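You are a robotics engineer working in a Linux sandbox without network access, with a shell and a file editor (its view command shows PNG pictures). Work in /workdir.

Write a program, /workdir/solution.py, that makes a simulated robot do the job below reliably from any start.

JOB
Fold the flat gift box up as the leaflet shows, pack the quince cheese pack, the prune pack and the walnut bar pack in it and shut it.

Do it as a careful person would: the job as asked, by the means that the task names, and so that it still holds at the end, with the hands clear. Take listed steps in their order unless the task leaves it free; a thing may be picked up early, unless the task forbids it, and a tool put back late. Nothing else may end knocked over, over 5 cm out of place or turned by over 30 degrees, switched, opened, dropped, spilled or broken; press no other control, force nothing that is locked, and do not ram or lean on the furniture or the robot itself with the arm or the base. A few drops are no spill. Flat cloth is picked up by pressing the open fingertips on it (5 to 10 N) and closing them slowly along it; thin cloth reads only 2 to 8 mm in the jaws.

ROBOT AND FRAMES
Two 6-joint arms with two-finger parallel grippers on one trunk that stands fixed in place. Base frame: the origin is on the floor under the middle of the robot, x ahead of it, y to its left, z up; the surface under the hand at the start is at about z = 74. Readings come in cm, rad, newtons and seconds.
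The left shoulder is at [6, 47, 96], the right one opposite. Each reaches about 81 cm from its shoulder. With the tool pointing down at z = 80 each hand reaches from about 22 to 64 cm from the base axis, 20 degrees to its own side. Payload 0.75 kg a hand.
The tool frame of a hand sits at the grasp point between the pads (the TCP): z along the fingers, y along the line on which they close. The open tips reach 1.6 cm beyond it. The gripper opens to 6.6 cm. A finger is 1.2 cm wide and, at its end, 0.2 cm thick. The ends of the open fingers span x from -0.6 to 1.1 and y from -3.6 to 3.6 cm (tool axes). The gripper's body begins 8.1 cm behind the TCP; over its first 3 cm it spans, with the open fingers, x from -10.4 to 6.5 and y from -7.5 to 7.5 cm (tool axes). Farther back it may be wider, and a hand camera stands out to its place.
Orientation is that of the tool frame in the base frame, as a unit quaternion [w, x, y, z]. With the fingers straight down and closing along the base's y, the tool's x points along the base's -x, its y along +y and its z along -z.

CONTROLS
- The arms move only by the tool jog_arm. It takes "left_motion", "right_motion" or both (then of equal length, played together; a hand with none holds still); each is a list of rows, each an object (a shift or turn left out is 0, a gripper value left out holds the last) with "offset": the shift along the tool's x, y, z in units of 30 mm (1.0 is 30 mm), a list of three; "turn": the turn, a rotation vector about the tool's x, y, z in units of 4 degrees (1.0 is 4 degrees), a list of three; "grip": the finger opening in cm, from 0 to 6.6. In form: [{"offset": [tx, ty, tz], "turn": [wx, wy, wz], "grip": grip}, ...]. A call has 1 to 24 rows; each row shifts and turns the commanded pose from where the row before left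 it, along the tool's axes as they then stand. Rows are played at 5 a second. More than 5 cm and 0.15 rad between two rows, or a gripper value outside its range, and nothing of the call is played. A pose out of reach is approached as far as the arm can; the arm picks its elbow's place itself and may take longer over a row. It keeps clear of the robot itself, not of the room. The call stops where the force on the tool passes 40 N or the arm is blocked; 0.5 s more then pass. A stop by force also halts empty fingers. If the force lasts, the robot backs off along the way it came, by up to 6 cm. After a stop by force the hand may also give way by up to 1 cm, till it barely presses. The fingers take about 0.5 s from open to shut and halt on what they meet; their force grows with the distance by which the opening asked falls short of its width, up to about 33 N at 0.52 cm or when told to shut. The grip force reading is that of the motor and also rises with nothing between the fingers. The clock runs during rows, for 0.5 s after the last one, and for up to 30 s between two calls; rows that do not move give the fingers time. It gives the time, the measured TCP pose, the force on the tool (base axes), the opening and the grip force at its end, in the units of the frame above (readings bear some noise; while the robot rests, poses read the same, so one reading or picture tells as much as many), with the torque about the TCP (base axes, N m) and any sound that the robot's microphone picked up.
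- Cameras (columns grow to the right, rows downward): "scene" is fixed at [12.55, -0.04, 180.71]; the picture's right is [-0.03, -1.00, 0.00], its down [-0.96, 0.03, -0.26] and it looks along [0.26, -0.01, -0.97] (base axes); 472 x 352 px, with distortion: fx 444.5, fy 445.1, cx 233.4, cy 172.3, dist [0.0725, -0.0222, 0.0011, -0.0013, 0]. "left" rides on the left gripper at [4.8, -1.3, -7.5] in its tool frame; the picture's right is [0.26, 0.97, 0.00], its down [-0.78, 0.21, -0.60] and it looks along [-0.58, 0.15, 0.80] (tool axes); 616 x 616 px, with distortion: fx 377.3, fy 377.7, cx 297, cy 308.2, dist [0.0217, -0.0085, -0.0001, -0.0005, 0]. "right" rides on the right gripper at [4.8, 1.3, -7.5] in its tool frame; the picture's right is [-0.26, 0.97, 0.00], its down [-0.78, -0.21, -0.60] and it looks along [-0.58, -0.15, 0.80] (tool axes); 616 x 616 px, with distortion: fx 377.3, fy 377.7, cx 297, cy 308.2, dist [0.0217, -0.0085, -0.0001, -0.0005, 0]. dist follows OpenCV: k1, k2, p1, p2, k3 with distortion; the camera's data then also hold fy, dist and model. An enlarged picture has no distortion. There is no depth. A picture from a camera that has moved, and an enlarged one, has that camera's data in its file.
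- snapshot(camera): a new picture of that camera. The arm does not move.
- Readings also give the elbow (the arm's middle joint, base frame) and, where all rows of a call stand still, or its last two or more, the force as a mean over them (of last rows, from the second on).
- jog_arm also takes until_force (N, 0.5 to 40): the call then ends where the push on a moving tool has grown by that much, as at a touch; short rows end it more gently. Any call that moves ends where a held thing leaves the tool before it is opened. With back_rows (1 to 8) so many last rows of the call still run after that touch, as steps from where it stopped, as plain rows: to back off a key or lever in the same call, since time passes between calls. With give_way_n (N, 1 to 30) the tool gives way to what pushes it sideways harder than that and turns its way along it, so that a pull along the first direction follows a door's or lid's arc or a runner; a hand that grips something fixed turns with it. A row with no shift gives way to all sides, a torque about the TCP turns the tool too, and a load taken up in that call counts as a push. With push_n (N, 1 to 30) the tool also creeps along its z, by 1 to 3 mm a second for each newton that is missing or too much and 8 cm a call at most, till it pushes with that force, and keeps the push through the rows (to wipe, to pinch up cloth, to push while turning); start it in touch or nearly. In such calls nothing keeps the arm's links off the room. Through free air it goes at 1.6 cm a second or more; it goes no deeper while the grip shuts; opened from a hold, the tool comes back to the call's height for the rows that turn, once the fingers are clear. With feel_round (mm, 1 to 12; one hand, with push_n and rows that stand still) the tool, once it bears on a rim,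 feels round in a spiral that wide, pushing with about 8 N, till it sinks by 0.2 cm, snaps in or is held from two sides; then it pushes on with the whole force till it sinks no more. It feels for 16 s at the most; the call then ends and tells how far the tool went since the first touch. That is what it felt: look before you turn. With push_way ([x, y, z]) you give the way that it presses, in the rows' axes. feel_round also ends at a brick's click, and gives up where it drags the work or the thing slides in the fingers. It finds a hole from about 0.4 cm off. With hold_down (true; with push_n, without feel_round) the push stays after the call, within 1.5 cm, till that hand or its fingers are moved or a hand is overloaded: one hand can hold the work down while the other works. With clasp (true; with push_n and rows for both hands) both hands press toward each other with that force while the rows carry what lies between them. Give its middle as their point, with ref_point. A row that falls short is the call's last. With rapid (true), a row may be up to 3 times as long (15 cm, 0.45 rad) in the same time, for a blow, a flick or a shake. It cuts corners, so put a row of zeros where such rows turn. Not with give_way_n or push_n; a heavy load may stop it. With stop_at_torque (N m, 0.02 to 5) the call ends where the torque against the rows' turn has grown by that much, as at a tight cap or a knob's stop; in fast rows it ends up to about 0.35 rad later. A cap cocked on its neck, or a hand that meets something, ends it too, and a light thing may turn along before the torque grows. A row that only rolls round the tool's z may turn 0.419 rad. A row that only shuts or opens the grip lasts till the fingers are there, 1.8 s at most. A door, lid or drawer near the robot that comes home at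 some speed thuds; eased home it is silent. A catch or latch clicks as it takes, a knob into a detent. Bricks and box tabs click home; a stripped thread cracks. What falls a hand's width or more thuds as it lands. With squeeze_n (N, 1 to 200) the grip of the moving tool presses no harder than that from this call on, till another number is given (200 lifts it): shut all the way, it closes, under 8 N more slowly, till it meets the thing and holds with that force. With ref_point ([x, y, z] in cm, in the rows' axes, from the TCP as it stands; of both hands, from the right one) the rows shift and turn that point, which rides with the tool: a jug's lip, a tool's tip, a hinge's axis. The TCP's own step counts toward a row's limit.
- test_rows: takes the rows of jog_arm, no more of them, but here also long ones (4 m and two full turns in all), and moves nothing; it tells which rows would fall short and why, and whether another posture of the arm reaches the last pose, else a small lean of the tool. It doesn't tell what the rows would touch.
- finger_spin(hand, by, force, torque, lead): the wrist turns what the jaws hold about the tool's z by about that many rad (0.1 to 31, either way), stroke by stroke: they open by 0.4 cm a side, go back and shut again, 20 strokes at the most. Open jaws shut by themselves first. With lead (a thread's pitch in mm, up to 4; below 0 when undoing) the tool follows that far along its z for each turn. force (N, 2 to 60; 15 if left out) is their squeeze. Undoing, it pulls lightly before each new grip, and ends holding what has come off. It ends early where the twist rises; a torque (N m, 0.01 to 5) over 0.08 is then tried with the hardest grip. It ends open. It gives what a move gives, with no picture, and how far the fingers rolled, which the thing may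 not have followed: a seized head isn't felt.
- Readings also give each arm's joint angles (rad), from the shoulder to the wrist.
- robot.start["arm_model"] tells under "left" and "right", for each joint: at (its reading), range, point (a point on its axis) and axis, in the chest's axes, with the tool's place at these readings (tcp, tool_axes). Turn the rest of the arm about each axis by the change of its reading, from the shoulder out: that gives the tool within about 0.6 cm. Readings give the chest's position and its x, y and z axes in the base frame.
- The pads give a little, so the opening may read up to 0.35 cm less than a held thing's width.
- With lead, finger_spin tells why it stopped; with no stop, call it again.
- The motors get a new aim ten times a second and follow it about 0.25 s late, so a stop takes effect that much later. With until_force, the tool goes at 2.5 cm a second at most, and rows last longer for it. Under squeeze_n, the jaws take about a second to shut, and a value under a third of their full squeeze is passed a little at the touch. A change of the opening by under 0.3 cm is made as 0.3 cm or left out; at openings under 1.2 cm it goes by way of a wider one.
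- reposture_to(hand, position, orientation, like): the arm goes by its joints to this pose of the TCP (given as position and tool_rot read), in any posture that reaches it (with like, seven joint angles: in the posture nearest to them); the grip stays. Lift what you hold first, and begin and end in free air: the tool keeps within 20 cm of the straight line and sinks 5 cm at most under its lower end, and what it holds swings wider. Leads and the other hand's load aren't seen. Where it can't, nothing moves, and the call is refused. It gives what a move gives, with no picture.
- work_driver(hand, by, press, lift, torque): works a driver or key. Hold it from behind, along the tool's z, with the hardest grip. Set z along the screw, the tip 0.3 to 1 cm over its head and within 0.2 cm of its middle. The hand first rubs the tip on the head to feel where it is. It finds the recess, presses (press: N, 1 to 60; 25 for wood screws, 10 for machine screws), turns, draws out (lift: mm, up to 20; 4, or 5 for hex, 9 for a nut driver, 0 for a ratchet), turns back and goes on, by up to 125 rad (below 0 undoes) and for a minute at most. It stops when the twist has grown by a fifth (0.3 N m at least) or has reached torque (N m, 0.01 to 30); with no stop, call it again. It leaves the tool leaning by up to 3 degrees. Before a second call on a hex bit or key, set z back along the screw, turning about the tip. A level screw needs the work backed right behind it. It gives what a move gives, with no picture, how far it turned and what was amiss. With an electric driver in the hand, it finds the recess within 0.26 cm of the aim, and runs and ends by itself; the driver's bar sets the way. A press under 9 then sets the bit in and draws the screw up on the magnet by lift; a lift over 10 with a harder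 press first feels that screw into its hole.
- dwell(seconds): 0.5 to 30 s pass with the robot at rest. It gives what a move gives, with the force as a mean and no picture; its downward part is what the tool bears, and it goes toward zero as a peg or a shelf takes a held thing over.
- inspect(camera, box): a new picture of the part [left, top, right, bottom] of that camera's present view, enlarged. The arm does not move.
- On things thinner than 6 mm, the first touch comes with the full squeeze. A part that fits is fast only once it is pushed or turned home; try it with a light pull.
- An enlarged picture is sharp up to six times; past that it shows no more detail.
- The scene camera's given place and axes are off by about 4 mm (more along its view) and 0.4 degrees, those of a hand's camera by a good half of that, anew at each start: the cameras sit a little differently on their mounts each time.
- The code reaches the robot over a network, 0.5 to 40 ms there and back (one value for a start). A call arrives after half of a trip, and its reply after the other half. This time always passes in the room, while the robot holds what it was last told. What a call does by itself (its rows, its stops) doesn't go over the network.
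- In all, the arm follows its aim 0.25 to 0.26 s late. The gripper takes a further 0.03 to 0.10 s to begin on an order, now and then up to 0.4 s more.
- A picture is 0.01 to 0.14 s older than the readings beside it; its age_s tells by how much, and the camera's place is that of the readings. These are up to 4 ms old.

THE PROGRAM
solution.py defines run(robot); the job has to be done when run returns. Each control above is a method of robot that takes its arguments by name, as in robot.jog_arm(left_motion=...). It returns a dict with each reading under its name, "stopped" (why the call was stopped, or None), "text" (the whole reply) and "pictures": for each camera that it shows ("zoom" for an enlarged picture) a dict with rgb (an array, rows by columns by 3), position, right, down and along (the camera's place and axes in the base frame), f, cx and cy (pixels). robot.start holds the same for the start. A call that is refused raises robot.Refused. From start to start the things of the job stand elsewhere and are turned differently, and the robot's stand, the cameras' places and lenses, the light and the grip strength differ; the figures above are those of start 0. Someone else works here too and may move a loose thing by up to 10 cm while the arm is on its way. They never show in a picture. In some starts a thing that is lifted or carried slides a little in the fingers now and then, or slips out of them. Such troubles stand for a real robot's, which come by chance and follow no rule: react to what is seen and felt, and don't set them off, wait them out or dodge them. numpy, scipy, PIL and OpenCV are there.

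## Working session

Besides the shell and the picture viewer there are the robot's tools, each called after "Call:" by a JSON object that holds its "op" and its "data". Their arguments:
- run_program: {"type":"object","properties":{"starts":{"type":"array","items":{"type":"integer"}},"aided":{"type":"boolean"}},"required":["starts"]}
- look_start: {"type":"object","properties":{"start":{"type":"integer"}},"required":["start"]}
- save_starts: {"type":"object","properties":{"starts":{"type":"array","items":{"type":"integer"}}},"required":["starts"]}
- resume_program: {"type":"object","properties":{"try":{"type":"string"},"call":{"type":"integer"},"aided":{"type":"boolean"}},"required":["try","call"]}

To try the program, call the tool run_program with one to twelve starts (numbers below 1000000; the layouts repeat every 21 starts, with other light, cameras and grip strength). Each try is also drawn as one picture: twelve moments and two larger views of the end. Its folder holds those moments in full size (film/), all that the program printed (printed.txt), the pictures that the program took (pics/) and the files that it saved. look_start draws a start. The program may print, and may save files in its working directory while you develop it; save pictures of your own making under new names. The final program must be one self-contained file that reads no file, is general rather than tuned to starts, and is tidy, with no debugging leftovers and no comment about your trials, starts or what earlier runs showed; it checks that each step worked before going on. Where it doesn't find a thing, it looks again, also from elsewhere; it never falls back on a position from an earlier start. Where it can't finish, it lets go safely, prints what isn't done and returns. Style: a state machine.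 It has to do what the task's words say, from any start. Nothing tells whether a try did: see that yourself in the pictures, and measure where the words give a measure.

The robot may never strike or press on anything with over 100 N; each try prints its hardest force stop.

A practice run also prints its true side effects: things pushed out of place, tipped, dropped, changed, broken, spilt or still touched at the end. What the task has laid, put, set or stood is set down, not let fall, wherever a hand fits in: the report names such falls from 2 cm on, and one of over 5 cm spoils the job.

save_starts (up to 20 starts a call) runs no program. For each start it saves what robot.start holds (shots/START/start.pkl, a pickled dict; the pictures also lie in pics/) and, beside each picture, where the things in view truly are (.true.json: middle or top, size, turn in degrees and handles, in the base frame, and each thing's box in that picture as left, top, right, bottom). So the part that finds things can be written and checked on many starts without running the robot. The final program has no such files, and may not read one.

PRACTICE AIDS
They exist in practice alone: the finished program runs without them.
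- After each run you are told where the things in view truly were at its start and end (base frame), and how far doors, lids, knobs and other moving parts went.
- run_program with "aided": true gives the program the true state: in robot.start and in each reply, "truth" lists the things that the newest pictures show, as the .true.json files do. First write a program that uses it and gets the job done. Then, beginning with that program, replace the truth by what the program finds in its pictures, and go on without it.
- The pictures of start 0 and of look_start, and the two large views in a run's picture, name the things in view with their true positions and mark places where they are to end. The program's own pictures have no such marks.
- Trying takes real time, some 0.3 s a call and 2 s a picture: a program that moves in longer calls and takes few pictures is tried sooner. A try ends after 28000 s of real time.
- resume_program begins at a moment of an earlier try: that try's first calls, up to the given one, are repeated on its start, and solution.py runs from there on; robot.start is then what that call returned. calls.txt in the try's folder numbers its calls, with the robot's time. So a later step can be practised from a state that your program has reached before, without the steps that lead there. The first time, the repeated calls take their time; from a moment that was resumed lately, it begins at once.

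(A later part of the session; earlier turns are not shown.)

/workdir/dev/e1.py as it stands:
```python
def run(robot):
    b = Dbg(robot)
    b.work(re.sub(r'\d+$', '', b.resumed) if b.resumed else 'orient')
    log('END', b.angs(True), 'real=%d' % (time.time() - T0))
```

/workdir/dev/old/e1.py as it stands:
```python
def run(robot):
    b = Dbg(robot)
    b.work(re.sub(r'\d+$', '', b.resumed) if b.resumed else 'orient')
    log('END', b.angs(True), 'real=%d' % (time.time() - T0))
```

```bash
cd /workdir/dev; cat task.py; cat dbg.py
```

```text
SIDES, WINGS = ('far', 'near'), ('far_wing', 'near_wing')
EARS = ('far_fe', 'far_be', 'near_fe', 'near_be')
RESTS = [(30, 40, 102), (24, 45, 104), (28, 20, 110), (20, 22, 104), (18, 45, 110)]


class Task(Job):
    """The states: each does a step, checks it and names the next state; a step that fails raises Setback."""

    def orient(self):
        view = View(self.robot.start['pictures']['scene'], 'scene')
        work = np.array([[x, y, TABLE + 2] for x in range(23, 54, 2) for y in range(-44, 38, 2)])
        for h in HANDS:
            def hidden(rest):
                view.screens = silhouette(h, ik(h, np.array(rest, float), DOWN), 6.6)
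                return round(view.screened(work).mean(), 2)
            self.rests[h] = min([(x, y * SIDE[h], z) for x, y, z in RESTS], key=hidden)
            self.reposture(h, self.home(h).p, DOWN)
        self.find(range(-90, 91, 2))
        self.room.foot, score = find_leaflet(self.whole, TABLE)
        self.room.top, edge = find_table(self.whole, TABLE)
        self.room.near_edge = max(edge, PLATE_EDGE)
        log('   room', self.rests, f1(self.room.foot, 0), round(float(score), 2), edge)
        if score < 0.4:
            raise Setback('the leaflet is not in sight')
        self.look([self.overhead(self.corners())])
        return 'calibrate'

    def calibrate(self):
        """Looks at the blank from several postures of each arm, which tells how their readings err."""
        shift = (self.est.box().p - [34, 5, 0]) * [1, 1, 0]
        for h, s in SIDE.items():
            for p, z, yaw in (([33, 4 + 8 * s, 93], [0, -0.2 * s, -1], -70), ([34, 4 + 6 * s, 88], [0.3, -0.7 * s, -1], 20),
                              ([36, 4 + 3 * s, 90], [-0.2, -0.5 * s, -1], -170)):
                aims = [(Aim(p + t * shift, tool(z, rot(UP, s * yaw) @ Y), 6.6),) for t in (1, 0.75, 0.5, 0.25, 0)]
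                _, option, _ = self.choose(h, aims, lambda a: [a], enough=2.0, least=0.5)
                if option is not None:
                    self.travel(h, *option)
                    self.look([h])
            self.travel(h, self.home(h))
        self.survey()
        return 'clear'

    def clear(self):
        """Moves aside the packs that lie where the box is to be folded."""
        for name in PACKS:
            self.locate(name)
        for name in sorted(PACKS, key=lambda name: self.packs[name].p[1]):
            if self.packs[name].corners()[:, 1].max() > CLEAR_Y:
                spot = self.parking(name)
                self.move_pack(name, lambda: spot)
        self.withdraw()
        return 'sides'

    def next_fold(self, names):
        """Of the folds not yet done, the one for which the box stands best."""
        handy = 'near' if self.est.box().p[0] > 37 else 'far'
        return min((name for name in names if name not in self.done), key=lambda name: not name.startswith(handy), default=None)

    def expect(self, name, least):
        if self.angle(name) < least:
            raise Setback(f'the fold "{name}" has sprung back')
        self.done.add(name)

    def sides(self):
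        name = self.next_fold(SIDES)
        if name is None:
            return 'ears'
        self.fold_side(name)
        self.expect(name, 76)
        return 'sides'

    def ears(self):
        name = self.next_fold(EARS)
        if name is None:
            return 'front_up'
        self.fold_ear(name)
        self.expect(name, 65)
        return 'ears'

    def front_up(self):
        if self.angle('front') < 25:
            self.raise_front()
        if self.angle('front') < 25:
            raise Setback('the front wall has sprung back')
        return 'front_top'

    def front_top(self):
        self.crease_top()
        return 'front_roll'

    def front_roll(self):
        self.roll_front()
        self.seat_tabs()
        if not self.clicks and self.tries < 3:
            raise Setback('the tabs have not clicked')
        self.survey(**{} if self.clicks else self.unsure('front_roll'))
        self.expect('front', 85)
        self.room.least_y = -6.0
        return 'back_up'

    def back_up(self):
        self.raise_back()
        self.expect('back', 24)
        return 'wings_in'

    def wings_in(self):
        for name in WINGS:
            if self.angle(name) < 40:
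                self.fold_wing(name)
                if self.angle(name) < 40:
                    raise Setback('a wing has sprung back')
                return 'wings_in'
        return 'flap_in'

    def flap_in(self):
        if self.angle('flap') < 50:
            self.fold_flap()
        self.expect('flap', 50)
        return 'wings_upright'

    def wings_upright(self):
        name = self.next_fold(WINGS)
        if name is None:
            return 'lid_up'
        self.crease_wing(name)
        self.expect(name, 82)
        return 'wings_upright'

    def lid_up(self):
        self.stand_lid()
        self.expect('back', 28)
        self.seat_tabs()
        return 'pack'

    def pack(self):
        name = next((name for name in PACKS if name not in self.done), None)
        if name is None:
            return 'shut_lid'
        self.locate(name)
        self.move_pack(name, lambda: self.berth(name))
        if not self.packed(name):
            raise Setback(f'the {name} pack does not lie flat in the box')
        self.done.add(name)
        return 'pack'

    def shut_lid(self):
        self.survey()
        self.lower_lid()
        self.tuck_flap()
        if not self.flush():
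            raise Setback('the lid does not lie flush')
        return 'finished'

    def unsure(self, state):
        """The folds that a failed step may have left at any angle, with the angles between which to seek them."""
        name = self.next_fold({'sides': SIDES, 'ears': EARS, 'wings_in': WINGS, 'wings_upright': WINGS}.get(state, ()))
        if state == 'ears' and name:
            return {PANELS[name][0]: (66, 102), name: (-42, 102)}
        if state == 'wings_in':
            return {name: (0, 90) for name in WINGS}
        if name:
            return {name: (0, 105)}
        return {'front_up': {'front': (0, 90), 'inner': (0, 60)}, 'front_top': {'front': (0, 90), 'top': (0, 90)},
                'front_roll': {'front': (9, 90), 'top': (27, 90), 'inner': (9, 108)}, 'back_up': {'back': (0, 60), 'lid': (-6, 30)},
                'flap_in': {'back': (0, 60), 'flap': (0, 90)}, 'lid_up': {'back': (0, 70), 'lid': (-6, 45)},
                'shut_lid': {'back': (30, 90), 'lid': (6, 92)}}.get(state, {})

    def free(self, h):
        """Takes a hand off whatever it touches."""
        a = Aim(*self.pose(h), self.opening(h))
        if self.carrying and h == 'right' and a.grip > 1.5:
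            self.carrying = False
            a = a.moved(UP * (self.floor(a.p[:2]) + TIP + 0.4 - a.p[2]))
            self.go({h: [a]}, step=1)
        if h in self.holding:
            self.go({h: [self.holding[h]]})
            self.let_go(h)
        elif a.p[2] < TABLE + 6 or box_gap(self.balls(h), self.est.box()) < 4:
            a = a.moved(0, min(6.6, a.grip + 1.5 * (a.grip > 0.05)))
            back = self.backed(a, 5)
            self.go({h: [a, a, back.moved(UP * max(0, 2 + a.p[2] - back.p[2]))]}, squeeze_n=200)

    def let_everything_go(self):
        for h in sorted(HANDS, key=lambda h: h in self.holding):
            for _ in range(2):
                try:
                    self.free(h)
                    break
                except Setback:
                    self.holding.pop(h, None)
        self.carrying, self.est.tilt = False, 0.0

    def recover(self, state):
        self.let_everything_go()
        if state != 'orient':
            self.withdraw()
            for h in HANDS:
                self.reposture(h, self.home(h).p, DOWN)
            self.est.loosen(0.7, 2)
            self.survey(**self.unsure(state))

    def work(self, state='orient'):
        setbacks, troubled = 0, False
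        while state != 'finished':
            try:
                if troubled:
                    self.recover(state)
                self.mark(state)
                state, troubled, self.tries = getattr(self, state)(), False, 0
            except Setback as setback:
                log('SETBACK', state, self.n, setback)
                setbacks, troubled, self.tries = setbacks + 1, True, self.tries + 1
                if self.tries > 4 or setbacks > 24:
                    self.let_everything_go()
                    print(f'Not done: the step "{state}" and all after it, since {setback}.')
                    return
        print('The box is folded, packed and shut.')
import pickle, base64, time
T0 = time.time()
class Dbg(Task):
    def __init__(self, robot):
        self.truth = {}; self.n = 0; self.lines = []
        if 'RESUME' in globals():
            self.robot = robot
            d = pickle.loads(base64.b64decode(RESUME[1]))
            class R: start = d['last']; Refused = robot.Refused
            Job.__init__(self, R); self.robot = robot
            self.est.__dict__.update(d.pop('est')); self.room.__dict__.update(d.pop('room'))
            for h, a in d.pop('aim').items(): self.aim[h].__dict__.update(a)
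            w = d.pop('whole'); self.whole = View(dict(w, rgb=np.zeros(w['shape'], np.uint8)), 'scene'); self.holding = {h: Aim(**{k: v for k, v in a.items() if k != 'folds'}) for h, a in d.pop('holding').items()}
            for n, k in d.pop('packs', {}).items(): self.packs[n] = Pack(n, 0, 0, 0, 0); self.packs[n].__dict__.update(k)
            self.__dict__.update(d); self.resumed = RESUME[0]
        else:
            Job.__init__(self, robot); self.resumed = None
        self.note(robot.start, 'start', {})
    def note(self, r, control, args):
        with open('trace.pkl', 'ab') as f: pickle.dump((self.n, dict(self.sent), {k: v for k, v in r.items() if k != 'pictures'}, {h: (a.p, a.R, a.force) for h, a in self.aim.items()}, control, self.est.x.copy()), f)
        for x in r.get('truth') or []: self.truth[x['name'].replace('flat gift box ', '')] = dict(x, seen=self.n)
        odd = [l for l in r['text'].split('\n') if l and l.split(':')[0] not in r and 'times; it has' not in l]
        if odd: log('  ODD', self.n, odd)
        if r.get('stopped'): log('  STOP', self.n, r['stopped'][:150])
        for key in r:
            if 'sound' in key or 'heard' in key: log('  SOUND', self.n, r[key])
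        if control in ('snapshot', 'inspect'):
            cam = args['camera']; pic = r['pictures'][cam if control == 'snapshot' else 'zoom']
            with open(f'pic{self.n}.pkl', 'wb') as f: pickle.dump(dict(pic, rgb=cv2.imencode('.png', pic['rgb'])[1], cam=cam + ('' if control == 'snapshot' else '_zoom'), est=dict(self.est.__dict__)), f)
    def call(self, control, **args):
        r = Job.call(self, control, **args); self.n += 1; self.note(r, control, args); return r
    def save(self, name, quiet=False):
        d = {k: v for k, v in self.__dict__.items() if k not in ('robot', 'last', 'est', 'aim', 'room', 'resumed', 'whole', 'holding', 'packs')}
        d['packs'] = {n: k.__dict__ for n, k in self.packs.items()}
        d['whole'] = dict(self.whole.pic, rgb=None, shape=self.whole.pic['rgb'].shape); d['holding'] = {h: a.__dict__ for h, a in self.holding.items()}
        d.update(est=self.est.__dict__, room=self.room.__dict__, aim={h: a.__dict__ for h, a in self.aim.items()}, last={k: v for k, v in self.last.items() if k != 'pictures'})
        with open(f'ck_{name}.pkl', 'wb') as f: pickle.dump(d, f)
        if not quiet: log('CK', name, self.n, 't=%d' % self.last['clock'])
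    def mark(self, state):
        log(f'== {state} n={self.n} t={self.last["clock"]:.0f} real={time.time()-T0:.0f}')
        if self.whole is not None and not self.tries: self.save(f'{state}{self.n}', True)
    def true_angles(self): return {SHORT[k]: v['now'] for k, v in self.truth.items() if 'now' in v}
    def fine(self, names=('front', 'top', 'inner')):
        T = self.true_angles(); return '/'.join(str(T.get(n)) for n in names)
    def angs(self, every=False):
        now = {SHORT[k] + ('' if v['seen'] == self.n else '?'): round(v['now']) for k, v in sorted(self.truth.items()) if 'now' in v}
        old = getattr(self, 'shown', {}); self.shown = {k.strip('?'): v for k, v in now.items()}
        return ' '.join(f'{k}={v}' for k, v in now.items() if (every and v) or old.get(k.strip('?'), 0) != v)
    def boxs(self):
        v = self.truth.get('flat gift box')
        if v is None: return ''
        s = f"box={v['centre'][0]},{v['centre'][1]},{v['yaw']:.0f}" + (f" tilt {v['tilt']}" if v['tilt'] else '') + ('' if v['seen'] == self.n else '?')
        old = getattr(self, 'shownbox', ''); self.shownbox = s
        return '' if s == old else s
    def show(self, tag='', hs=''):
        s = f'[{self.n}] {tag}'; B = self.est.box()
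        for h in ([hs] if hs in HANDS else HANDS if hs else []):
            p, R = self.pose(h); a = self.aim[h]
            s += f' {h[0]}:{f1((p+R@a.at-B.p+[0,0,.15])@B.R,1)} e={f1(self.miss(h)@B.R,1)} F={[round(v) for v in self.last[h+"_force"]]} g={self.opening(h)}'
        log(s.replace(', ', ','), self.angs(), self.boxs())
    def seen(self, tag, share, good):
        E = self.est; T = self.true_angles(); v = self.truth.get('flat gift box')
        bad = {n: f'{a:.0f}/{T[n]:.0f}' for n, a in E.box().ang.items() if n in T and abs(a - T[n]) > 3}
        d = f1(np.r_[E.x[:2] - v['centre'][:2], math.degrees(E.x[2]) - v['yaw']]) if v else f1(np.r_[E.x[:2], math.degrees(E.x[2])])
        log(f'[{self.n}] look {tag} {share:.2f} {good:.0f} d={d}'.replace(', ', ','), ('WRONG ' + str(bad).replace("'", '')) if bad else '', self.angs() if T else {n: round(a) for n, a in E.box().ang.items() if abs(a) > 2}, self.boxs())
        if CHEAT:
            for n in bad: E.expect(2, **{n: T[n]})
    def seen_pack(self, name, view, pack, share):
        t = [v for k, v in self.truth.items() if k.startswith(name)]
        if pack is None: return log(f'[{self.n}] pack {name} {view.cam[0]} NONE')
        d = np.r_[pack.p[:2], math.degrees(pack.yaw)]
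        if t: d -= [*t[0]['centre'][:2], t[0]['yaw']]; d[2] = (d[2] + 90) % 180 - 90
        B = self.est.box(); v = self.truth.get('flat gift box'); more = ''
        if t and v and pack.p[2] > TABLE: more = f"true in box {f1((np.array(t[0]['centre']) - v['centre']) @ Rz(math.radians(v['yaw'])))} {(t[0]['yaw'] - v['yaw']) % 180:.0f} tilt {t[0]['tilt']}"
        log(f'[{self.n}] pack {name} {view.cam[0]} {share:.2f} d={f1(d)} {"SIDE" if pack.size[2] > 3 else ""} {more}'.replace(', ', ','))
CHEAT = False
```

```bash
cd /workdir/dev; cat base.py kin.py model.py plan.py arms.py
```

```text
import copy
import itertools
import math
import re
import numpy as np
import cv2
from scipy.optimize import least_squares
from scipy.spatial.transform import Rotation as Rot

def unit(v):
    v = np.asarray(v, float)
    return v / np.linalg.norm(v)
def rotv(v): return Rot.from_rotvec(np.asarray(v, float)).as_matrix()
def rot(axis, deg): return rotv(unit(axis) * math.radians(deg))
def logR(R): return Rot.from_matrix(R).as_rotvec()
def qmat(q): return Rot.from_quat([q[1], q[2], q[3], q[0]]).as_matrix()
def matq(R):
    q = Rot.from_matrix(R).as_quat(); return [float(q[3]), float(q[0]), float(q[1]), float(q[2])]
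def tool(z, y):
    z = unit(z); y = np.asarray(y, float); y = unit(y - z * (y @ z))
    return np.column_stack([np.cross(y, z), y, z])
def tand(a):
    return math.tan(math.radians(a))


def polar(a):
    return math.cos(math.radians(a)), math.sin(math.radians(a))
def f1(v, n=1): return np.round(np.asarray(v, float), n).tolist()

def log(*a):
    with open('log.txt', 'a') as f: print(*a, file=f)
SHORT = {'left side': 'near', 'right side': 'far', 'left front ear': 'near_fe', 'right front ear': 'far_fe', 'left back ear': 'near_be', 'right back ear': 'far_be', 'front wall': 'front', 'wall top': 'top', 'inner wall': 'inner', 'back wall': 'back', 'lid': 'lid', 'left lid wing': 'near_wing', 'right lid wing': 'far_wing', 'lid flap': 'flap'}
def project(pic, P):
    P = np.atleast_2d(np.asarray(P, float)) - pic['position']
    z = P @ pic['along']; x = P @ pic['right'] / z; y = P @ pic['down'] / z
    if 'dist' in pic:
        k1, k2, p1, p2, k3 = pic['dist']; r2 = x * x + y * y; k = 1 + r2 * (k1 + r2 * (k2 + r2 * k3))
        x, y = x * k + 2 * p1 * x * y + p2 * (r2 + 2 * x * x), y * k + p1 * (r2 + 2 * y * y) + 2 * p2 * x * y
    return np.column_stack([pic['f'] * x + pic['cx'], pic.get('fy', pic['f']) * y + pic['cy']])
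UPPER, UPPER_BEND, FORE, WRIST = 30.594, 0.1974, 30.0, 19.97
LIMITS = np.array([[-3.054, 3.054], [-1.815, 1.2217], [0.035, 3.106], [-3.054, 3.054], [-1.832, 2.199], [-3.054, 3.054]])
SHOULDER = np.array([6.0, -47.0, 96.0])
MIRROR = {'left': np.diag([1.0, -1.0, 1.0]), 'right': np.eye(3)}
TOOL0 = np.array([[0.0, 0, 1], [0, 1, 0], [-1, 0, 0]])
def Rx(a): c, s = math.cos(a), math.sin(a); return np.array([[1, 0, 0], [0, c, -s], [0, s, c]])
def Ry(a): c, s = math.cos(a), math.sin(a); return np.array([[c, 0, s], [0, 1, 0], [-s, 0, c]])
def Rz(a): c, s = math.cos(a), math.sin(a); return np.array([[c, -s, 0], [s, c, 0], [0, 0, 1]])
def fk(h, q, full=False):
    M = MIRROR[h]; A = Rz(q[0])
    e = SHOULDER + A @ Ry(q[1] + UPPER_BEND) @ [0, 0, UPPER]
    F = A @ Ry(q[1] + q[2] - math.pi / 2); w = e + F[:, 0] * FORE
    G = F @ Rx(q[3]); H = G @ Ry(q[4]); R = H @ Rx(q[5]) @ TOOL0
    p = w + R[:, 2] * WRIST
    if full:
        s = -1 if h == 'left' else 1
        axes = [s * M @ a for a in (A[:, 2], A[:, 1], A[:, 1], F[:, 0], G[:, 1], H[:, 0])]
        pts = [M @ a for a in (SHOULDER, SHOULDER, e, w, w, w)]
        return M @ p, M @ R @ M, np.array(axes), np.array(pts)
    return M @ p, M @ R @ M
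def postures(h, p, R):
    """For one pose or an array of them: the joint angles, the elbow's place, and how far the pose is beyond reach."""
    M = MIRROR[h]
    w = (p - R[..., 2] * WRIST) @ M - SHOULDER
    span = np.linalg.norm(w, axis=-1)
    bend = np.arccos(np.clip((span ** 2 - UPPER ** 2 - FORE ** 2) / (2 * UPPER * FORE), -1, 1))
    swing = np.arctan2(w[..., 1], w[..., 0])
    upper = np.arccos(w[..., 2] / span) - np.arctan2(FORE * np.sin(bend), UPPER + FORE * np.cos(bend))
    F = Rot.from_euler('ZY', np.stack([swing, upper + bend - math.pi / 2], -1).reshape(-1, 2)).as_matrix().reshape(R.shape)
    W = F.swapaxes(-1, -2) @ M @ R @ M @ TOOL0.T
    q = np.stack([swing, upper - UPPER_BEND, bend + UPPER_BEND, np.arctan2(W[..., 1, 0], -W[..., 2, 0]),
                  np.arccos(np.clip(W[..., 0, 0], -1, 1)), np.arctan2(W[..., 0, 1], W[..., 0, 2])], -1)
    return q, (SHOULDER + w - F[..., 0] * FORE) @ M, np.maximum(span - UPPER - FORE, 0)
def ik(h, p, R, near=None):
    """The joint angles for a pose, of its two wrist postures the nearer one; None beyond reach."""
    q, _, beyond = postures(h, p, R)
    if beyond > 0 or near is None:
        return None if beyond > 0 else q
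    both = np.array([q, q * [1, 1, 1, 1, -1, 1] + [0, 0, 0, math.pi, 0, math.pi]])
    both[:, 3::2] = near[3::2] + (both[:, 3::2] - near[3::2] + math.pi) % (2 * math.pi) - math.pi
    return both[np.abs(both - near).sum(1).argmin()]
def jac(h, q):
    p, R, ax, pt = fk(h, q, True)
    return np.vstack([np.cross(ax, p - pt).T, ax.T])
def joints(r, h): return np.delete(np.array(r[h + '_joint angles'], float), 2)
CARD = 0.3
def _mirror(poly): return [(-x, y) for x, y in poly][::-1]
def _flip(poly): return [(x, -y) for x, y in poly][::-1]
def _sym(half): return list(half) + _mirror(half)
_SIDE = [(8.65, -8.83), (13.72, -8.83), (13.72, 8.83), (8.65, 8.83)]
_FEAR = [(8.97, -14.72), (12.5, -14.72), (13.5, -12.73), (13.5, -8.83), (8.97, -8.83)]
_BEAR = [(8.97, 8.83), (13.5, 8.83), (13.5, 12.55), (12.5, 14.52), (8.97, 14.52)]
_WING = [(8.25, 14.8), (9.05, 14.97), (9.85, 15.5), (10.65, 16.45), (11.5, 17.8), (12.4, 19.45), (12.4, 28.95), (8.25, 30.55)]
# name: parent, a point of the crease, its axis, outline (anticlockwise, in the flat blank)
PANELS = {
    'base': (None, None, None, _sym([(8.65, -9.16), (8.65, 9.16)])),
    'far': ('base', (8.65, 0), (0, -1), _SIDE),
    'near': ('base', (-8.65, 0), (0, 1), _mirror(_SIDE)),
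    'far_fe': ('far', (0, -8.83), (-1, 0), _FEAR),
    'near_fe': ('near', (0, -8.83), (-1, 0), _mirror(_FEAR)),
    'far_be': ('far', (0, 8.83), (1, 0), _BEAR),
    'near_be': ('near', (0, 8.83), (1, 0), _mirror(_BEAR)),
    'front': ('base', (0, -9.16), (-1, 0), _sym([(8.72, -14.26), (8.72, -9.16)])),
    'top': ('front', (0, -14.26), (-1, 0), _sym([(8.35, -14.93), (8.35, -14.26)])),
    'inner': ('top', (0, -14.93), (-1, 0), _sym([(3.0, -19.72), (3.2, -20.04), (6.25, -20.04), (6.45, -19.72), (8.03, -19.72), (8.33, -14.93)])),
    'back': ('base', (0, 9.16), (1, 0), _sym([(8.62, 9.16), (8.62, 14.26)])),
    'lid': ('back', (0, 14.26), (1, 0), _sym([(8.22, 14.26), (8.22, 31.3)])),
    'far_wing': ('lid', (8.25, 0), (0, -1), _WING),
    'near_wing': ('lid', (-8.25, 0), (0, 1), _mirror(_WING)),
    'flap': ('lid', (0, 31.3), (1, 0), _sym([(7.68, 31.3), (6.5, 35.5)])),
}
def panel_frames(ang):
    """Each panel's (R, t): flat blank coordinates (z = 0 in mid card) to box coordinates."""
    tipped, pivot = Rx(math.radians(ang.get('tilt', 0.0))), np.array([0, -9.31, -CARD / 2])
    out = {'base': (tipped, pivot - tipped @ pivot)}
    for n, (par, pt, ax, _) in PANELS.items():
        if par is None: continue
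        a = math.radians(ang.get(n, 0.0)); c = np.array([pt[0], pt[1], 0.0])
        Q = Rx(a * ax[0]) if ax[0] else Ry(a * ax[1])
        R, t = out[par]
        out[n] = (R @ Q, t + R @ (c - Q @ c))
    return out
HANDS = ('left', 'right')
OTHER = {'left': 'right', 'right': 'left'}
TABLE, TIP = 74.0, 1.6
UP = np.array([0.0, 0.0, 1.0])
PLATE_EDGE, PLATE_Z = 17.3, (84.0, 88.0)
HAND_BALLS = np.array([[0, -5.4, -9, 2.9], [0, -1.8, -9, 2.9], [0, 1.8, -9, 2.9], [0, 5.4, -9, 2.9], [5, 0, -8.3, 2.0],
                       [-8.3, 0, -11.3, 2.9], [-4, 0, -11.5, 2.2], [0, 0, -13, 3.0], [0, 0, -17, 3.3], [0, 0, -20, 3.7]])
FINGER_BALLS = np.array([[0, 0.25, 0.9, 0.6], [0, 0.55, -0.8, 1.15], [0, 1.0, -3.0, 1.8], [0, 1.5, -5.6, 2.4]])
FINGERS = 2 * len(FINGER_BALLS)
RADII = np.r_[FINGER_BALLS[:, 3], FINGER_BALLS[:, 3], HAND_BALLS[:, 3], 4.2, 4.2, [3.6] * 5]
STAY = np.eye(3)[None], np.zeros((1, 3))


class Aim:
    """A pose of the TCP, the opening, the force that the point `at` (tool axes) is to exert there, and the folds by then."""
    folds = {}

    def __init__(self, p, R, grip=None, force=(0, 0, 0), at=(0, 0, TIP)):
        self.p, self.R, self.grip = np.array(p, float), R, grip
        self.force, self.at = np.array(force, float), np.array(at, float)

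    def moved(self, shift, grip=None, force=(0, 0, 0)):
        return Aim(self.p + shift, self.R, self.grip if grip is None else grip, force, self.at)


def finger_edges(grip, sides=(1, -1)):
    """Points along the long edges of the tapering fingers, in tool axes."""
    u = np.arange(0, 6.5, 0.1)
    return np.vstack([np.column_stack([a * (0.6 + 0.3 * u), s * (grip / 2 + t * (0.2 + 0.4 * u)), TIP - u])
                      for s in sides for a in (1, -1) for t in (0, 1)])


def hand_balls(grip):
    """Balls (x, y, z, radius) that cover the fingers and then the hand, in tool axes."""
    finger = FINGER_BALLS + [0, grip / 2, 0, 0]
    return np.vstack([finger, finger * [1, -1, 1, 1], HAND_BALLS])


def placed_balls(p, R, elbow, local):
    """The balls of the hand and then of the forearm, for one pose or an array of them."""
    wrist = (p - R[..., 2] * WRIST)[..., None, :]
    forearm = wrist + np.linspace(0.15, 1, 7)[:, None] * (elbow[..., None, :] - wrist)
    centres = np.concatenate([p[..., None, :] + local[..., :3] @ R.swapaxes(-1, -2), forearm], -2)
    return np.concatenate([centres, np.broadcast_to(RADII[:, None], (*centres.shape[:-1], 1))], -1)


def arm_balls(h, q, grip):
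    p, R, _, pts = fk(h, q, True)
    return placed_balls(p, R, pts[2], hand_balls(grip))


def silhouette(h, q, grip):
    """Balls that cover the whole arm."""
    pts = fk(h, q, True)[3]
    return np.vstack([arm_balls(h, q, grip)] + [[*(pts[1] + t * (pts[2] - pts[1])), 4.5] for t in np.linspace(0, 1, 7)])


def gap(a, b):
    return np.min(np.linalg.norm(a[:, None, :3] - b[None, :, :3], axis=2) - a[:, None, 3] - b[None, :, 3])


def plate_gap(balls):
    out = np.maximum(balls[..., 0:3:2] - [PLATE_EDGE, PLATE_Z[1]], 0)
    out[..., 1] += np.maximum(PLATE_Z[0] - balls[..., 2], 0)
    return np.min(np.linalg.norm(out, axis=-1) - balls[..., 3], -1)


def box_gap(balls, box):
    """How far the balls stay from the panels, each taken as the rectangle round it."""
    Rs, ts = box.frames()
    local = np.einsum('pbi,pij->pbj', balls[None, :, :3] - ts[:, None], Rs)
    out = np.maximum(np.maximum(PANEL_LOW[:, None] - local, local - PANEL_HIGH[:, None]), 0)
    return np.min(np.linalg.norm(out, axis=2) - balls[:, 3])


PANEL_LOW = np.array([[*np.min(p[3], 0), -CARD / 2] for p in PANELS.values()])
PANEL_HIGH = np.array([[*np.max(p[3], 0), CARD / 2] for p in PANELS.values()])


class Room:
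    """What stands round the work: the robot's own plate, the table and the leaflet."""

    def __init__(self):
        self.near_edge = PLATE_EDGE
        self.foot, self.top = None, None
        self.least_y = 2.0

    def leaflet_gap(self, balls):
        if self.foot is None:
            return 99.0
        a, b = self.foot
        along = unit(b - a)
        s, d, z = (balls[..., :2] - a) @ along, (balls[..., :2] - a) @ [along[1], -along[0]], balls[..., 2] - TABLE
        front = z * math.sin(LEAFLET_LEAN) - d * math.cos(LEAFLET_LEAN)
        return np.min(np.max([front, -s, s - LEAFLET[0], z - LEAFLET[1]], 0) - balls[..., 3], -1)

    def box_gap(self, corners):
        """How well a box stands: clear of the leaflet and the robot, with its base on the table."""
        points = np.concatenate([corners, 0 * corners[..., :1]], -1)
        return np.minimum(np.minimum(self.leaflet_gap(points), plate_gap(points)), corners[..., :4, 0].min(-1) - self.near_edge + 2.5)

    def on_table(self, points):
        i, j = np.clip(np.round((points[:, :2] - MAP_LOW) / CELL).astype(int), 0, np.array(MAP_SHAPE) - 1).T
        return self.top[i, j].all()

    def open_top(self):
        """The cells of the table's map that the leaflet cannot hide."""
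        a, b = self.foot
        along = unit(b - a)
        return self.top & ((plan_points(TABLE)[:, :2] - a) @ [along[1], -along[0]] < -1.5).reshape(MAP_SHAPE)

    def places(self):
        """Places (x, y, yaw) to which the box may be slid."""
        return np.array(list(itertools.product(np.arange(30.0, 46), np.arange(self.least_y, 11, 2.0), np.radians(range(-10, 11, 5)))))

    def gap(self, balls):
        table = np.min(balls[..., FINGERS:, 2] - balls[..., FINGERS:, 3], -1) - TABLE
        return np.minimum(np.minimum(plate_gap(balls) + 0.3, table), self.leaflet_gap(balls) - 0.3)


def ease(q):
    """How far postures are from the ends of the arm's reach and of its joints, weighed like centimetres."""
    stretch = np.sqrt(UPPER ** 2 + FORE ** 2 + 2 * UPPER * FORE * np.cos(q[..., 2] - UPPER_BEND))
    joints = np.minimum(q - LIMITS[:, 0], LIMITS[:, 1] - q).min(-1)
    return np.min([59.6 - stretch, 12 * (joints - 0.08), 10 * (q[..., 4] - 0.25)], 0)


def moved_by(moves, points):
    """These points after each of the moves, which are a turn and a shift."""
    return np.asarray(points) @ moves[0].swapaxes(1, 2) + moves[1][:, None]


def swept(h, aims, room, box=None, moves=STAY):
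    """The least room that a hand has at these aims after each move of the work, and the balls that it fills after the first."""
    P, R = moved_by(moves, [a.p for a in aims]), moves[0][:, None] @ np.array([a.R for a in aims])
    q, elbows, beyond = postures(h, P, R)
    balls = placed_balls(P, R, elbows, np.array([hand_balls(6.6 if a.grip is None else a.grip) for a in aims]))
    least = np.minimum(ease(np.unwrap(q, axis=1)) - 3 * beyond, room.gap(balls)).min(1)
    for a, filled in zip(aims, balls[0]):
        if box is not None and a.folds is not None:
            least = np.minimum(least, box_gap(filled[FINGERS:], box.bent(a.folds)) + 1.2)
    return least, np.vstack(balls[0])
STIFF = np.array([80.0, 165.0, 130.0, 22.0, 35.0, 18.0])
SLACK = np.array([0.006, 0.012, 0.006, 0.006, 0.003, 0.007])
SAG = np.array([0, 0.042, 0.031, 0.03, 0.06, 0])
DOWN = tool([0, 0, -1], [0, 1, 0])
SIDE = {'left': 1, 'right': -1}


class Setback(Exception):
    """A step did not go as planned."""


class Arms:
    """Moves the soft arms to true poses: allows for their sag, friction and reading errors, and for wanted forces."""

    def __init__(self, robot):
        self.robot, self.last = robot, robot.start
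        self.est, self.room, self.clicks = Estimate(), Room(), 0
        self.sent, self.aim, self.q, self.carrying = {}, {}, {}, False
        self.rests = {h: (33, 36 * SIDE[h], 102) for h in HANDS}
        self.slack = {h: np.zeros(6) for h in HANDS}
        self.bias = {h: np.zeros(6) for h in HANDS}
        for h in HANDS:
            self.adopt(h)

    def call(self, control, **args):
        try:
            reply = getattr(self.robot, control)(**args)
        except self.robot.Refused as refusal:
            for h in HANDS:
                self.adopt(h, keep_command=True)
            raise Setback(str(refusal)) from None
        if 'left_position' in reply:
            self.last = reply
        self.clicks += str(reply.get('heard')).count('click')
        return reply

    def read(self, h):
        return np.array(self.last[h + '_position'], float), qmat(self.last[h + '_tool_rot'])

    def read_joints(self, h):
        q = np.delete(np.array(self.last[h + '_joint angles'], float), 2)
        exact = ik(h, *self.read(h), q)
        return q if exact is None else exact

    def opening(self, h):
        return self.last[h + '_gripper_width']

    def posture(self, h):
        return self.read_joints(h) + self.est.x[OFFSET[h]]

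    def pose(self, h):
        return fk(h, self.posture(h))

    def balls(self, h):
        return arm_balls(h, self.posture(h), self.opening(h))

    def miss(self, h):
        (p, R), a = self.pose(h), self.aim[h]
        return p - a.p + (R - a.R) @ a.at

    def adopt(self, h, keep_command=False):
        self.q[h], self.aim[h] = self.posture(h), Aim(*self.pose(h))
        if not keep_command:
            self.sent[h] = self.read(h)
        self.slack[h][:] = 0

    def reposture(self, h, p, R):
        self.call('reposture_to', hand=h, position=[float(v) for v in p], orientation=matq(R))
        self.adopt(h)
        self.sent[h] = (np.array(p, float), R)

    def command(self, h, a):
        """The pose to be sent so that the hand comes to the aim."""
        q = ik(h, a.p, a.R, self.q[h])
        if q is None or (q < LIMITS[:, 0]).any() or (q > LIMITS[:, 1]).any():
            raise Setback('a pose is out of reach')
        self.bias[h] *= math.exp(-np.abs(q - self.q[h]).max() / 0.6)
        self.slack[h] = np.clip(self.slack[h] + 3 * (q - self.q[h]), -SLACK, SLACK)
        self.q[h] = q
        _, _, axes, pts = fk(h, q, True)
        torque = np.cross(axes, a.p + a.R @ a.at - pts) @ a.force / 100
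        sag = SAG * (np.cross(axes, a.p - a.R[:, 2] * 10 - pts) @ [0, 0, -0.01])
        return fk(h, q - self.est.x[OFFSET[h]] + self.slack[h] + self.bias[h] - sag + torque / STIFF)

    def play(self, aims, **options):
        """Sends both hands through their lists of aims, a row or more for each; card may slip on the way."""
        rows, poses, origin = {h: [] for h in aims}, {h: [self.sent[h]] for h in aims}, []
        for i in range(max(len(v) for v in aims.values())):
            steps = {}
            for h, seq in aims.items():
                a = seq[min(i, len(seq) - 1)]
                (p, R), (p2, R2) = poses[h][-1], self.command(h, a)
                steps[h] = p, R, p2 - p, logR(R.T @ R2), a.grip
            n = max(math.ceil(max(np.linalg.norm(d) / 4.5, np.linalg.norm(w) / 0.14, 1)) for _, _, d, w, _ in steps.values())
            origin += [i] * n
            for h, (p, R, d, w, grip) in steps.items():
                for j in range(1, n + 1):
                    row = {'offset': (poses[h][-1][1].T @ d / n / 3).tolist(), 'turn': (np.degrees(w) / n / 4).tolist()}
                    rows[h].append(row if grip is None else dict(row, grip=float(grip)))
                    poses[h].append((p + d * j / n, R @ rotv(w * j / n)))
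        self.aim.update({h: seq[-1] for h, seq in aims.items()})
        for k in range(0, len(origin), 24):
            reply = self.call('jog_arm', **{h + '_motion': v[k:k + 24] for h, v in rows.items()}, **options)
            short = [line for line in reply['text'].splitlines() if 'out of reach' in line]
            why = reply['stopped'] or ' '.join(short)
            row = re.search(r'row (\d+)', why)
            played = min(k + (int(row[1]) if row else 24), len(origin))
            self.sent.update({h: v[played] for h, v in poses.items()})
            if not why:
                continue
            rest = {h: aims[h][min(origin[played - 1], len(aims[h]) - 1):] if h in aims else [self.aim[h]] for h in HANDS}
            for h in HANDS:
                self.adopt(h, keep_command=not reply['stopped'] and h + ' hand' not in why)
            if 'left the tool' not in why or self.carrying:
                raise Setback(why)
            return self.play(rest, **options)

    @staticmethod
    def between(a, way, step=2.5, turn=5.5):
        """Aims in short steps from a through the way, each leg straight for its point `at`."""
        out = []
        for b in way:
            w, start, end = logR(a.R.T @ b.R), a.p + a.R @ b.at, b.p + b.R @ b.at
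            n = math.ceil(max(1, np.linalg.norm(end - start) / step, math.degrees(np.linalg.norm(w)) / turn,
                              np.linalg.norm(b.force - a.force) / 6) - 1e-6)
            for t in np.arange(1, n + 1) / n:
                R = a.R @ rotv(w * t)
                grip = b.grip if None in (a.grip, b.grip) else a.grip + (b.grip - a.grip) * t
                out.append(Aim(start + (end - start) * t - R @ b.at, R, grip, a.force + (b.force - a.force) * t, b.at))
            a = b
        return out

    def go(self, ways, step=2.5, turn=5.5, **options):
        self.play({h: self.between(self.aim[h], way, step, turn) for h, way in ways.items()}, **options)

    def settle(self, h, tolerance=0.15):
        """Corrects what the hand still misses of its aim, in free air."""
        for _ in range(2):
            if np.linalg.norm(self.miss(h)) < tolerance:
                return
            d = self.q[h] - self.posture(h)
            self.bias[h] += 0.6 * d
            self.slack[h] = np.clip(self.slack[h] + d * (np.abs(d) > 0.0015), -SLACK, SLACK)
            self.play({h: [self.aim[h]]})

    def dwell(self, seconds):
        self.call('dwell', seconds=seconds)

    def home(self, h):
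        return Aim(self.rests[h], DOWN, 6.6)

    def route(self, h, stops, grip):
        """Aims along straight lines in joint space through these postures."""
        out, a = [], self.q[h]
        for b in stops:
            n = int(np.max(np.abs(b - a) / [0.055, 0.055, 0.07, 0.12, 0.12, 0.135])) + 1
            out += [Aim(*fk(h, a + (b - a) * (i + 1) / n), grip) for i in range(n)]
            a = b
        return out

    def raised(self, h, a, height):
        """The posture of an aim lifted to this height, drawn toward the shoulder as far as reach demands."""
        q = ik(h, a.p, a.R)
        inward = unit((MIRROR[h] @ SHOULDER - a.p) * [1, 1, 0])
        for d in range(0, 20, 2):
            up = ik(h, a.p + UP * max(0, height - a.p[2]) + inward * d, a.R, q)
            if up is not None and ease(up) > 0.5:
                return up
        return q

    def travel(self, h, goal):
        """Takes a hand through free air to an aim, by the shortest of several ways that has room."""
        end = ik(h, goal.p, goal.R)
        if end is None:
            raise Setback('a pose is out of reach')
        here, home = Aim(*fk(h, self.q[h])), ik(h, self.home(h).p, DOWN)
        ways = [[end]]
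        for height in (86, 92, 100):
            a, b = self.raised(h, here, height), self.raised(h, goal, height)
            ways += [[a, end], [b, end], [a, b, end], [a, np.r_[home[:5], a[5]], np.r_[home[:5], b[5]], b, end]]
        other, box, best = self.balls(OTHER[h]), self.est.box(), None
        grip = self.opening(h) if goal.grip is None else goal.grip
        for stops in ways:
            aims = self.route(h, stops, goal.grip)
            rooms, q = [], self.q[h]
            for a in [here] + aims:
                q = ik(h, a.p, a.R, q)
                balls = arm_balls(h, q, grip)
                rooms.append(min(2.0, self.room.gap(balls), gap(balls, other), box_gap(balls, box), balls[:FINGERS, 2].min() - TABLE - 3))
            k = np.arange(len(rooms))
            wanted = np.minimum(2.0, np.minimum(rooms[0] + 0.3 * k, rooms[-1] + 0.3 * k[::-1]))
            cost = len(aims) + 100 * max(0, np.max(wanted - rooms) - 0.3)
            if best is None or cost < best[0]:
                best = cost, aims
            if cost == len(aims):
                break
        self.play({h: best[1][:-1] + [goal]})
```

```bash
cd /workdir/dev; ./mk e1.py && python3 -m pyflakes ../solution.py 2>&1 | head; cat /tmp/t1.py; timeout 550 python3 /tmp/t1.py 2>&1 | tail -40
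```

```text
python3.13: No module named pyflakes
exec(open('/workdir/dev/off.py').read())
import time
for n in range(21):
    f=sorted(glob.glob(f'/workdir/shots/{n}/pics/*scene*.true.json'))[0]
    T=json.load(open(f)); T=T if isinstance(T,list) else T.get('things',T)
    st=pickle.load(open(f'/workdir/shots/{n}/start.pkl','rb'))
    class R: Refused=ValueError; start=st
    b=Task(R); w=View(st['pictures']['scene'],'scene'); w.screens=np.vstack([silhouette(h,b.posture(h),6.6) for h in HANDS])
    w.balance(np.median(colour_casts(w,TABLE) or [0]))
    b.room.foot,_=find_leaflet(w,TABLE); b.room.top,e=find_table(w,TABLE); b.room.near_edge=max(e,PLATE_EDGE)
    for x in T:
        if 'pack' in x['name']: nm=x['name'].split()[0]; b.packs[nm]=Pack(nm,*x['centre'][:2],math.radians(x['yaw']),TABLE)
        elif x['name']=='flat gift box': b.est.x[:3]=*x['centre'][:2],math.radians(x['yaw'])
    out=''; t=time.time()
    def stop(name,style): raise StopIteration(style)
    b.pick=stop; msgs=[]; log=lambda *a: msgs.append(a)
    for name in sorted(PACKS,key=lambda k:b.packs[k].p[1]):
        if b.packs[name].corners()[:,1].max()>CLEAR_Y:
            try: spot=b.parking(name); b.move_pack(name,lambda:spot)
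            except StopIteration: out+=f' {name[0]}->({spot.p[0]:.0f},{spot.p[1]:.0f},{math.degrees(spot.yaw):.0f}) {msgs[-1][2]:.1f}{msgs[-1][3]}'; b.packs[name]=spot
            except Setback as e: out+=f' {name[0]} FAIL {e}'
    out+=' |'
    b.est.x[:3]=37.5,-5.5,0; b.est.expect(far=89,near=89,far_fe=90,near_fe=90,far_be=88,near_be=88,front=90,top=84,inner=96,back=42,lid=15,flap=68,far_wing=92,near_wing=92)
    for name in PACKS:
        try: b.move_pack(name,lambda:b.berth(name))
        except StopIteration: out+=f' {msgs[-1][2]:.1f}{msgs[-1][3]}'
        except Setback as e: out+=f' {name[0]} FAIL {e}'
    print(n,out.replace(', ',','),'%.1fs'%(time.time()-t))
0  w->(34,-29,-78) 1.2((0,0,1),0) q->(44,-28,-172) 1.2((0,0,1),0) | 1.2((0,0,1),-1) 1.2((0,0,1),0) 1.2((0,0,1),0) 0.0s
1  p->(54,-29,-25) 1.2((0,0,1),0) q->(29,-28,-13) 1.2((0,0,1),0) | 1.2((0,0,1),0) 1.2((0,0,1),0) 1.2((0,0,1),0) 0.0s
2  | 1.2((12,0,1),-1) 1.2((0,0,1),0) 1.2((0,0,1),0) 0.1s
3  p->(29,-29,-88) 1.2((0,0,1),0) q->(39,-28,-167) 1.2((0,0,1),0) | 1.2((0,0,1),-1) 1.2((0,0,1),0) 1.2((0,0,1),0) 0.0s
4  p->(35,-27,0) 1.2((0,0,1),1) w->(45,-27,0) 1.2((0,0,1),0) | 1.2((0,0,1),0) 1.2((0,0,1),0) 1.2((0,0,1),0) 0.0s
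5  q->(30,-28,-164) 1.2((0,0,1),0) w->(42,-29,80) 1.2((0,0,1),0) | 1.2((0,0,1),-1) 1.2((0,0,1),0) 1.2((0,0,1),0) 0.0s
6  q->(35,-27,1) 1.2((0,0,1),0) w->(52,-29,-28) 1.2((0,0,1),0) | 1.2((0,0,1),0) 1.2((0,0,1),0) 1.2((0,0,1),0) 0.0s
7  q->(34,-36,14) 1.2((0,0,1),0) | 1.2((0,0,1),0) 1.2((0,0,-1),0) 1.2((0,0,-1),0) 0.1s
8  w->(29,-29,144) 1.2((0,0,1),0) | 1.2((0,0,1),0) 1.2((0,0,-1),0) 1.2((0,0,1),0) 0.1s
9  w->(49,-27,0) 1.2((0,0,1),0) q->(33,-29,-65) 1.2((0,0,1),0) | 1.2((0,0,1),0) 1.2((0,0,-1),0) 1.2((0,0,1),0) 0.0s
10  q->(29,-29,92) 1.2((0,8,1),0) | 1.2((0,0,1),0) 1.2((0,0,1),0) 1.2((0,0,1),1) 0.1s
11  q->(29,-29,-26) 1.2((0,0,1),0) w->(43,-29,82) 1.2((0,0,1),0) | 1.2((0,0,1),0) 1.2((0,0,1),0) 1.2((0,0,1),0) 0.0s
12  w->(30,-27,0) 1.2((0,-8,1),1) | 1.2((0,0,1),0) 1.2((0,0,1),0) 1.2((0,0,1),0) 0.1s
13  q->(29,-29,146) 1.2((0,0,-1),0) p->(39,-29,-95) 1.2((0,0,1),0) w->(54,-29,131) 1.2((0,-8,1),0) | 1.2((0,0,1),0) 1.2((0,0,1),0) 1.2((0,0,1),0) 0.1s
14  q->(46,-29,-124) 1.2((0,0,-1),0) | 1.2((0,0,1),0) 1.2((0,0,1),0) 1.2((0,0,1),0) 0.1s
15  w->(54,-29,30) 1.2((0,0,1),0) q->(34,-27,0) 1.2((0,0,1),0) | 1.2((0,0,1),0) 1.2((0,0,1),0) 1.2((0,0,1),0) 0.0s
16  p->(51,-27,0) 1.2((0,0,1),0) w->(54,-37,104) 1.2((-12,-16,1),0) | 1.2((0,0,1),-1) 1.2((0,0,1),0) 1.2((0,0,1),0) 0.5s
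17  w->(33,-28,159) 1.2((0,0,1),0) p->(43,-33,-62) 1.2((0,0,1),0) | 1.2((0,0,1),0) 1.2((0,0,1),0) 1.2((0,0,1),0) 0.0s
18  p->(29,-40,-156) 1.2((0,0,-1),0) | 1.2((0,0,1),0) 1.2((0,0,-1),0) 1.2((0,0,1),1) 0.1s
19  q->(37,-28,161) 1.2((0,0,1),0) p->(40,-37,44) 1.2((0,0,1),0) | 1.2((0,0,1),0) 1.2((0,0,1),0) 1.2((0,0,1),0) 0.0s
20  | 1.2((0,0,1),0) 1.2((0,0,1),0) 1.2((0,0,1),0) 0.0s
```

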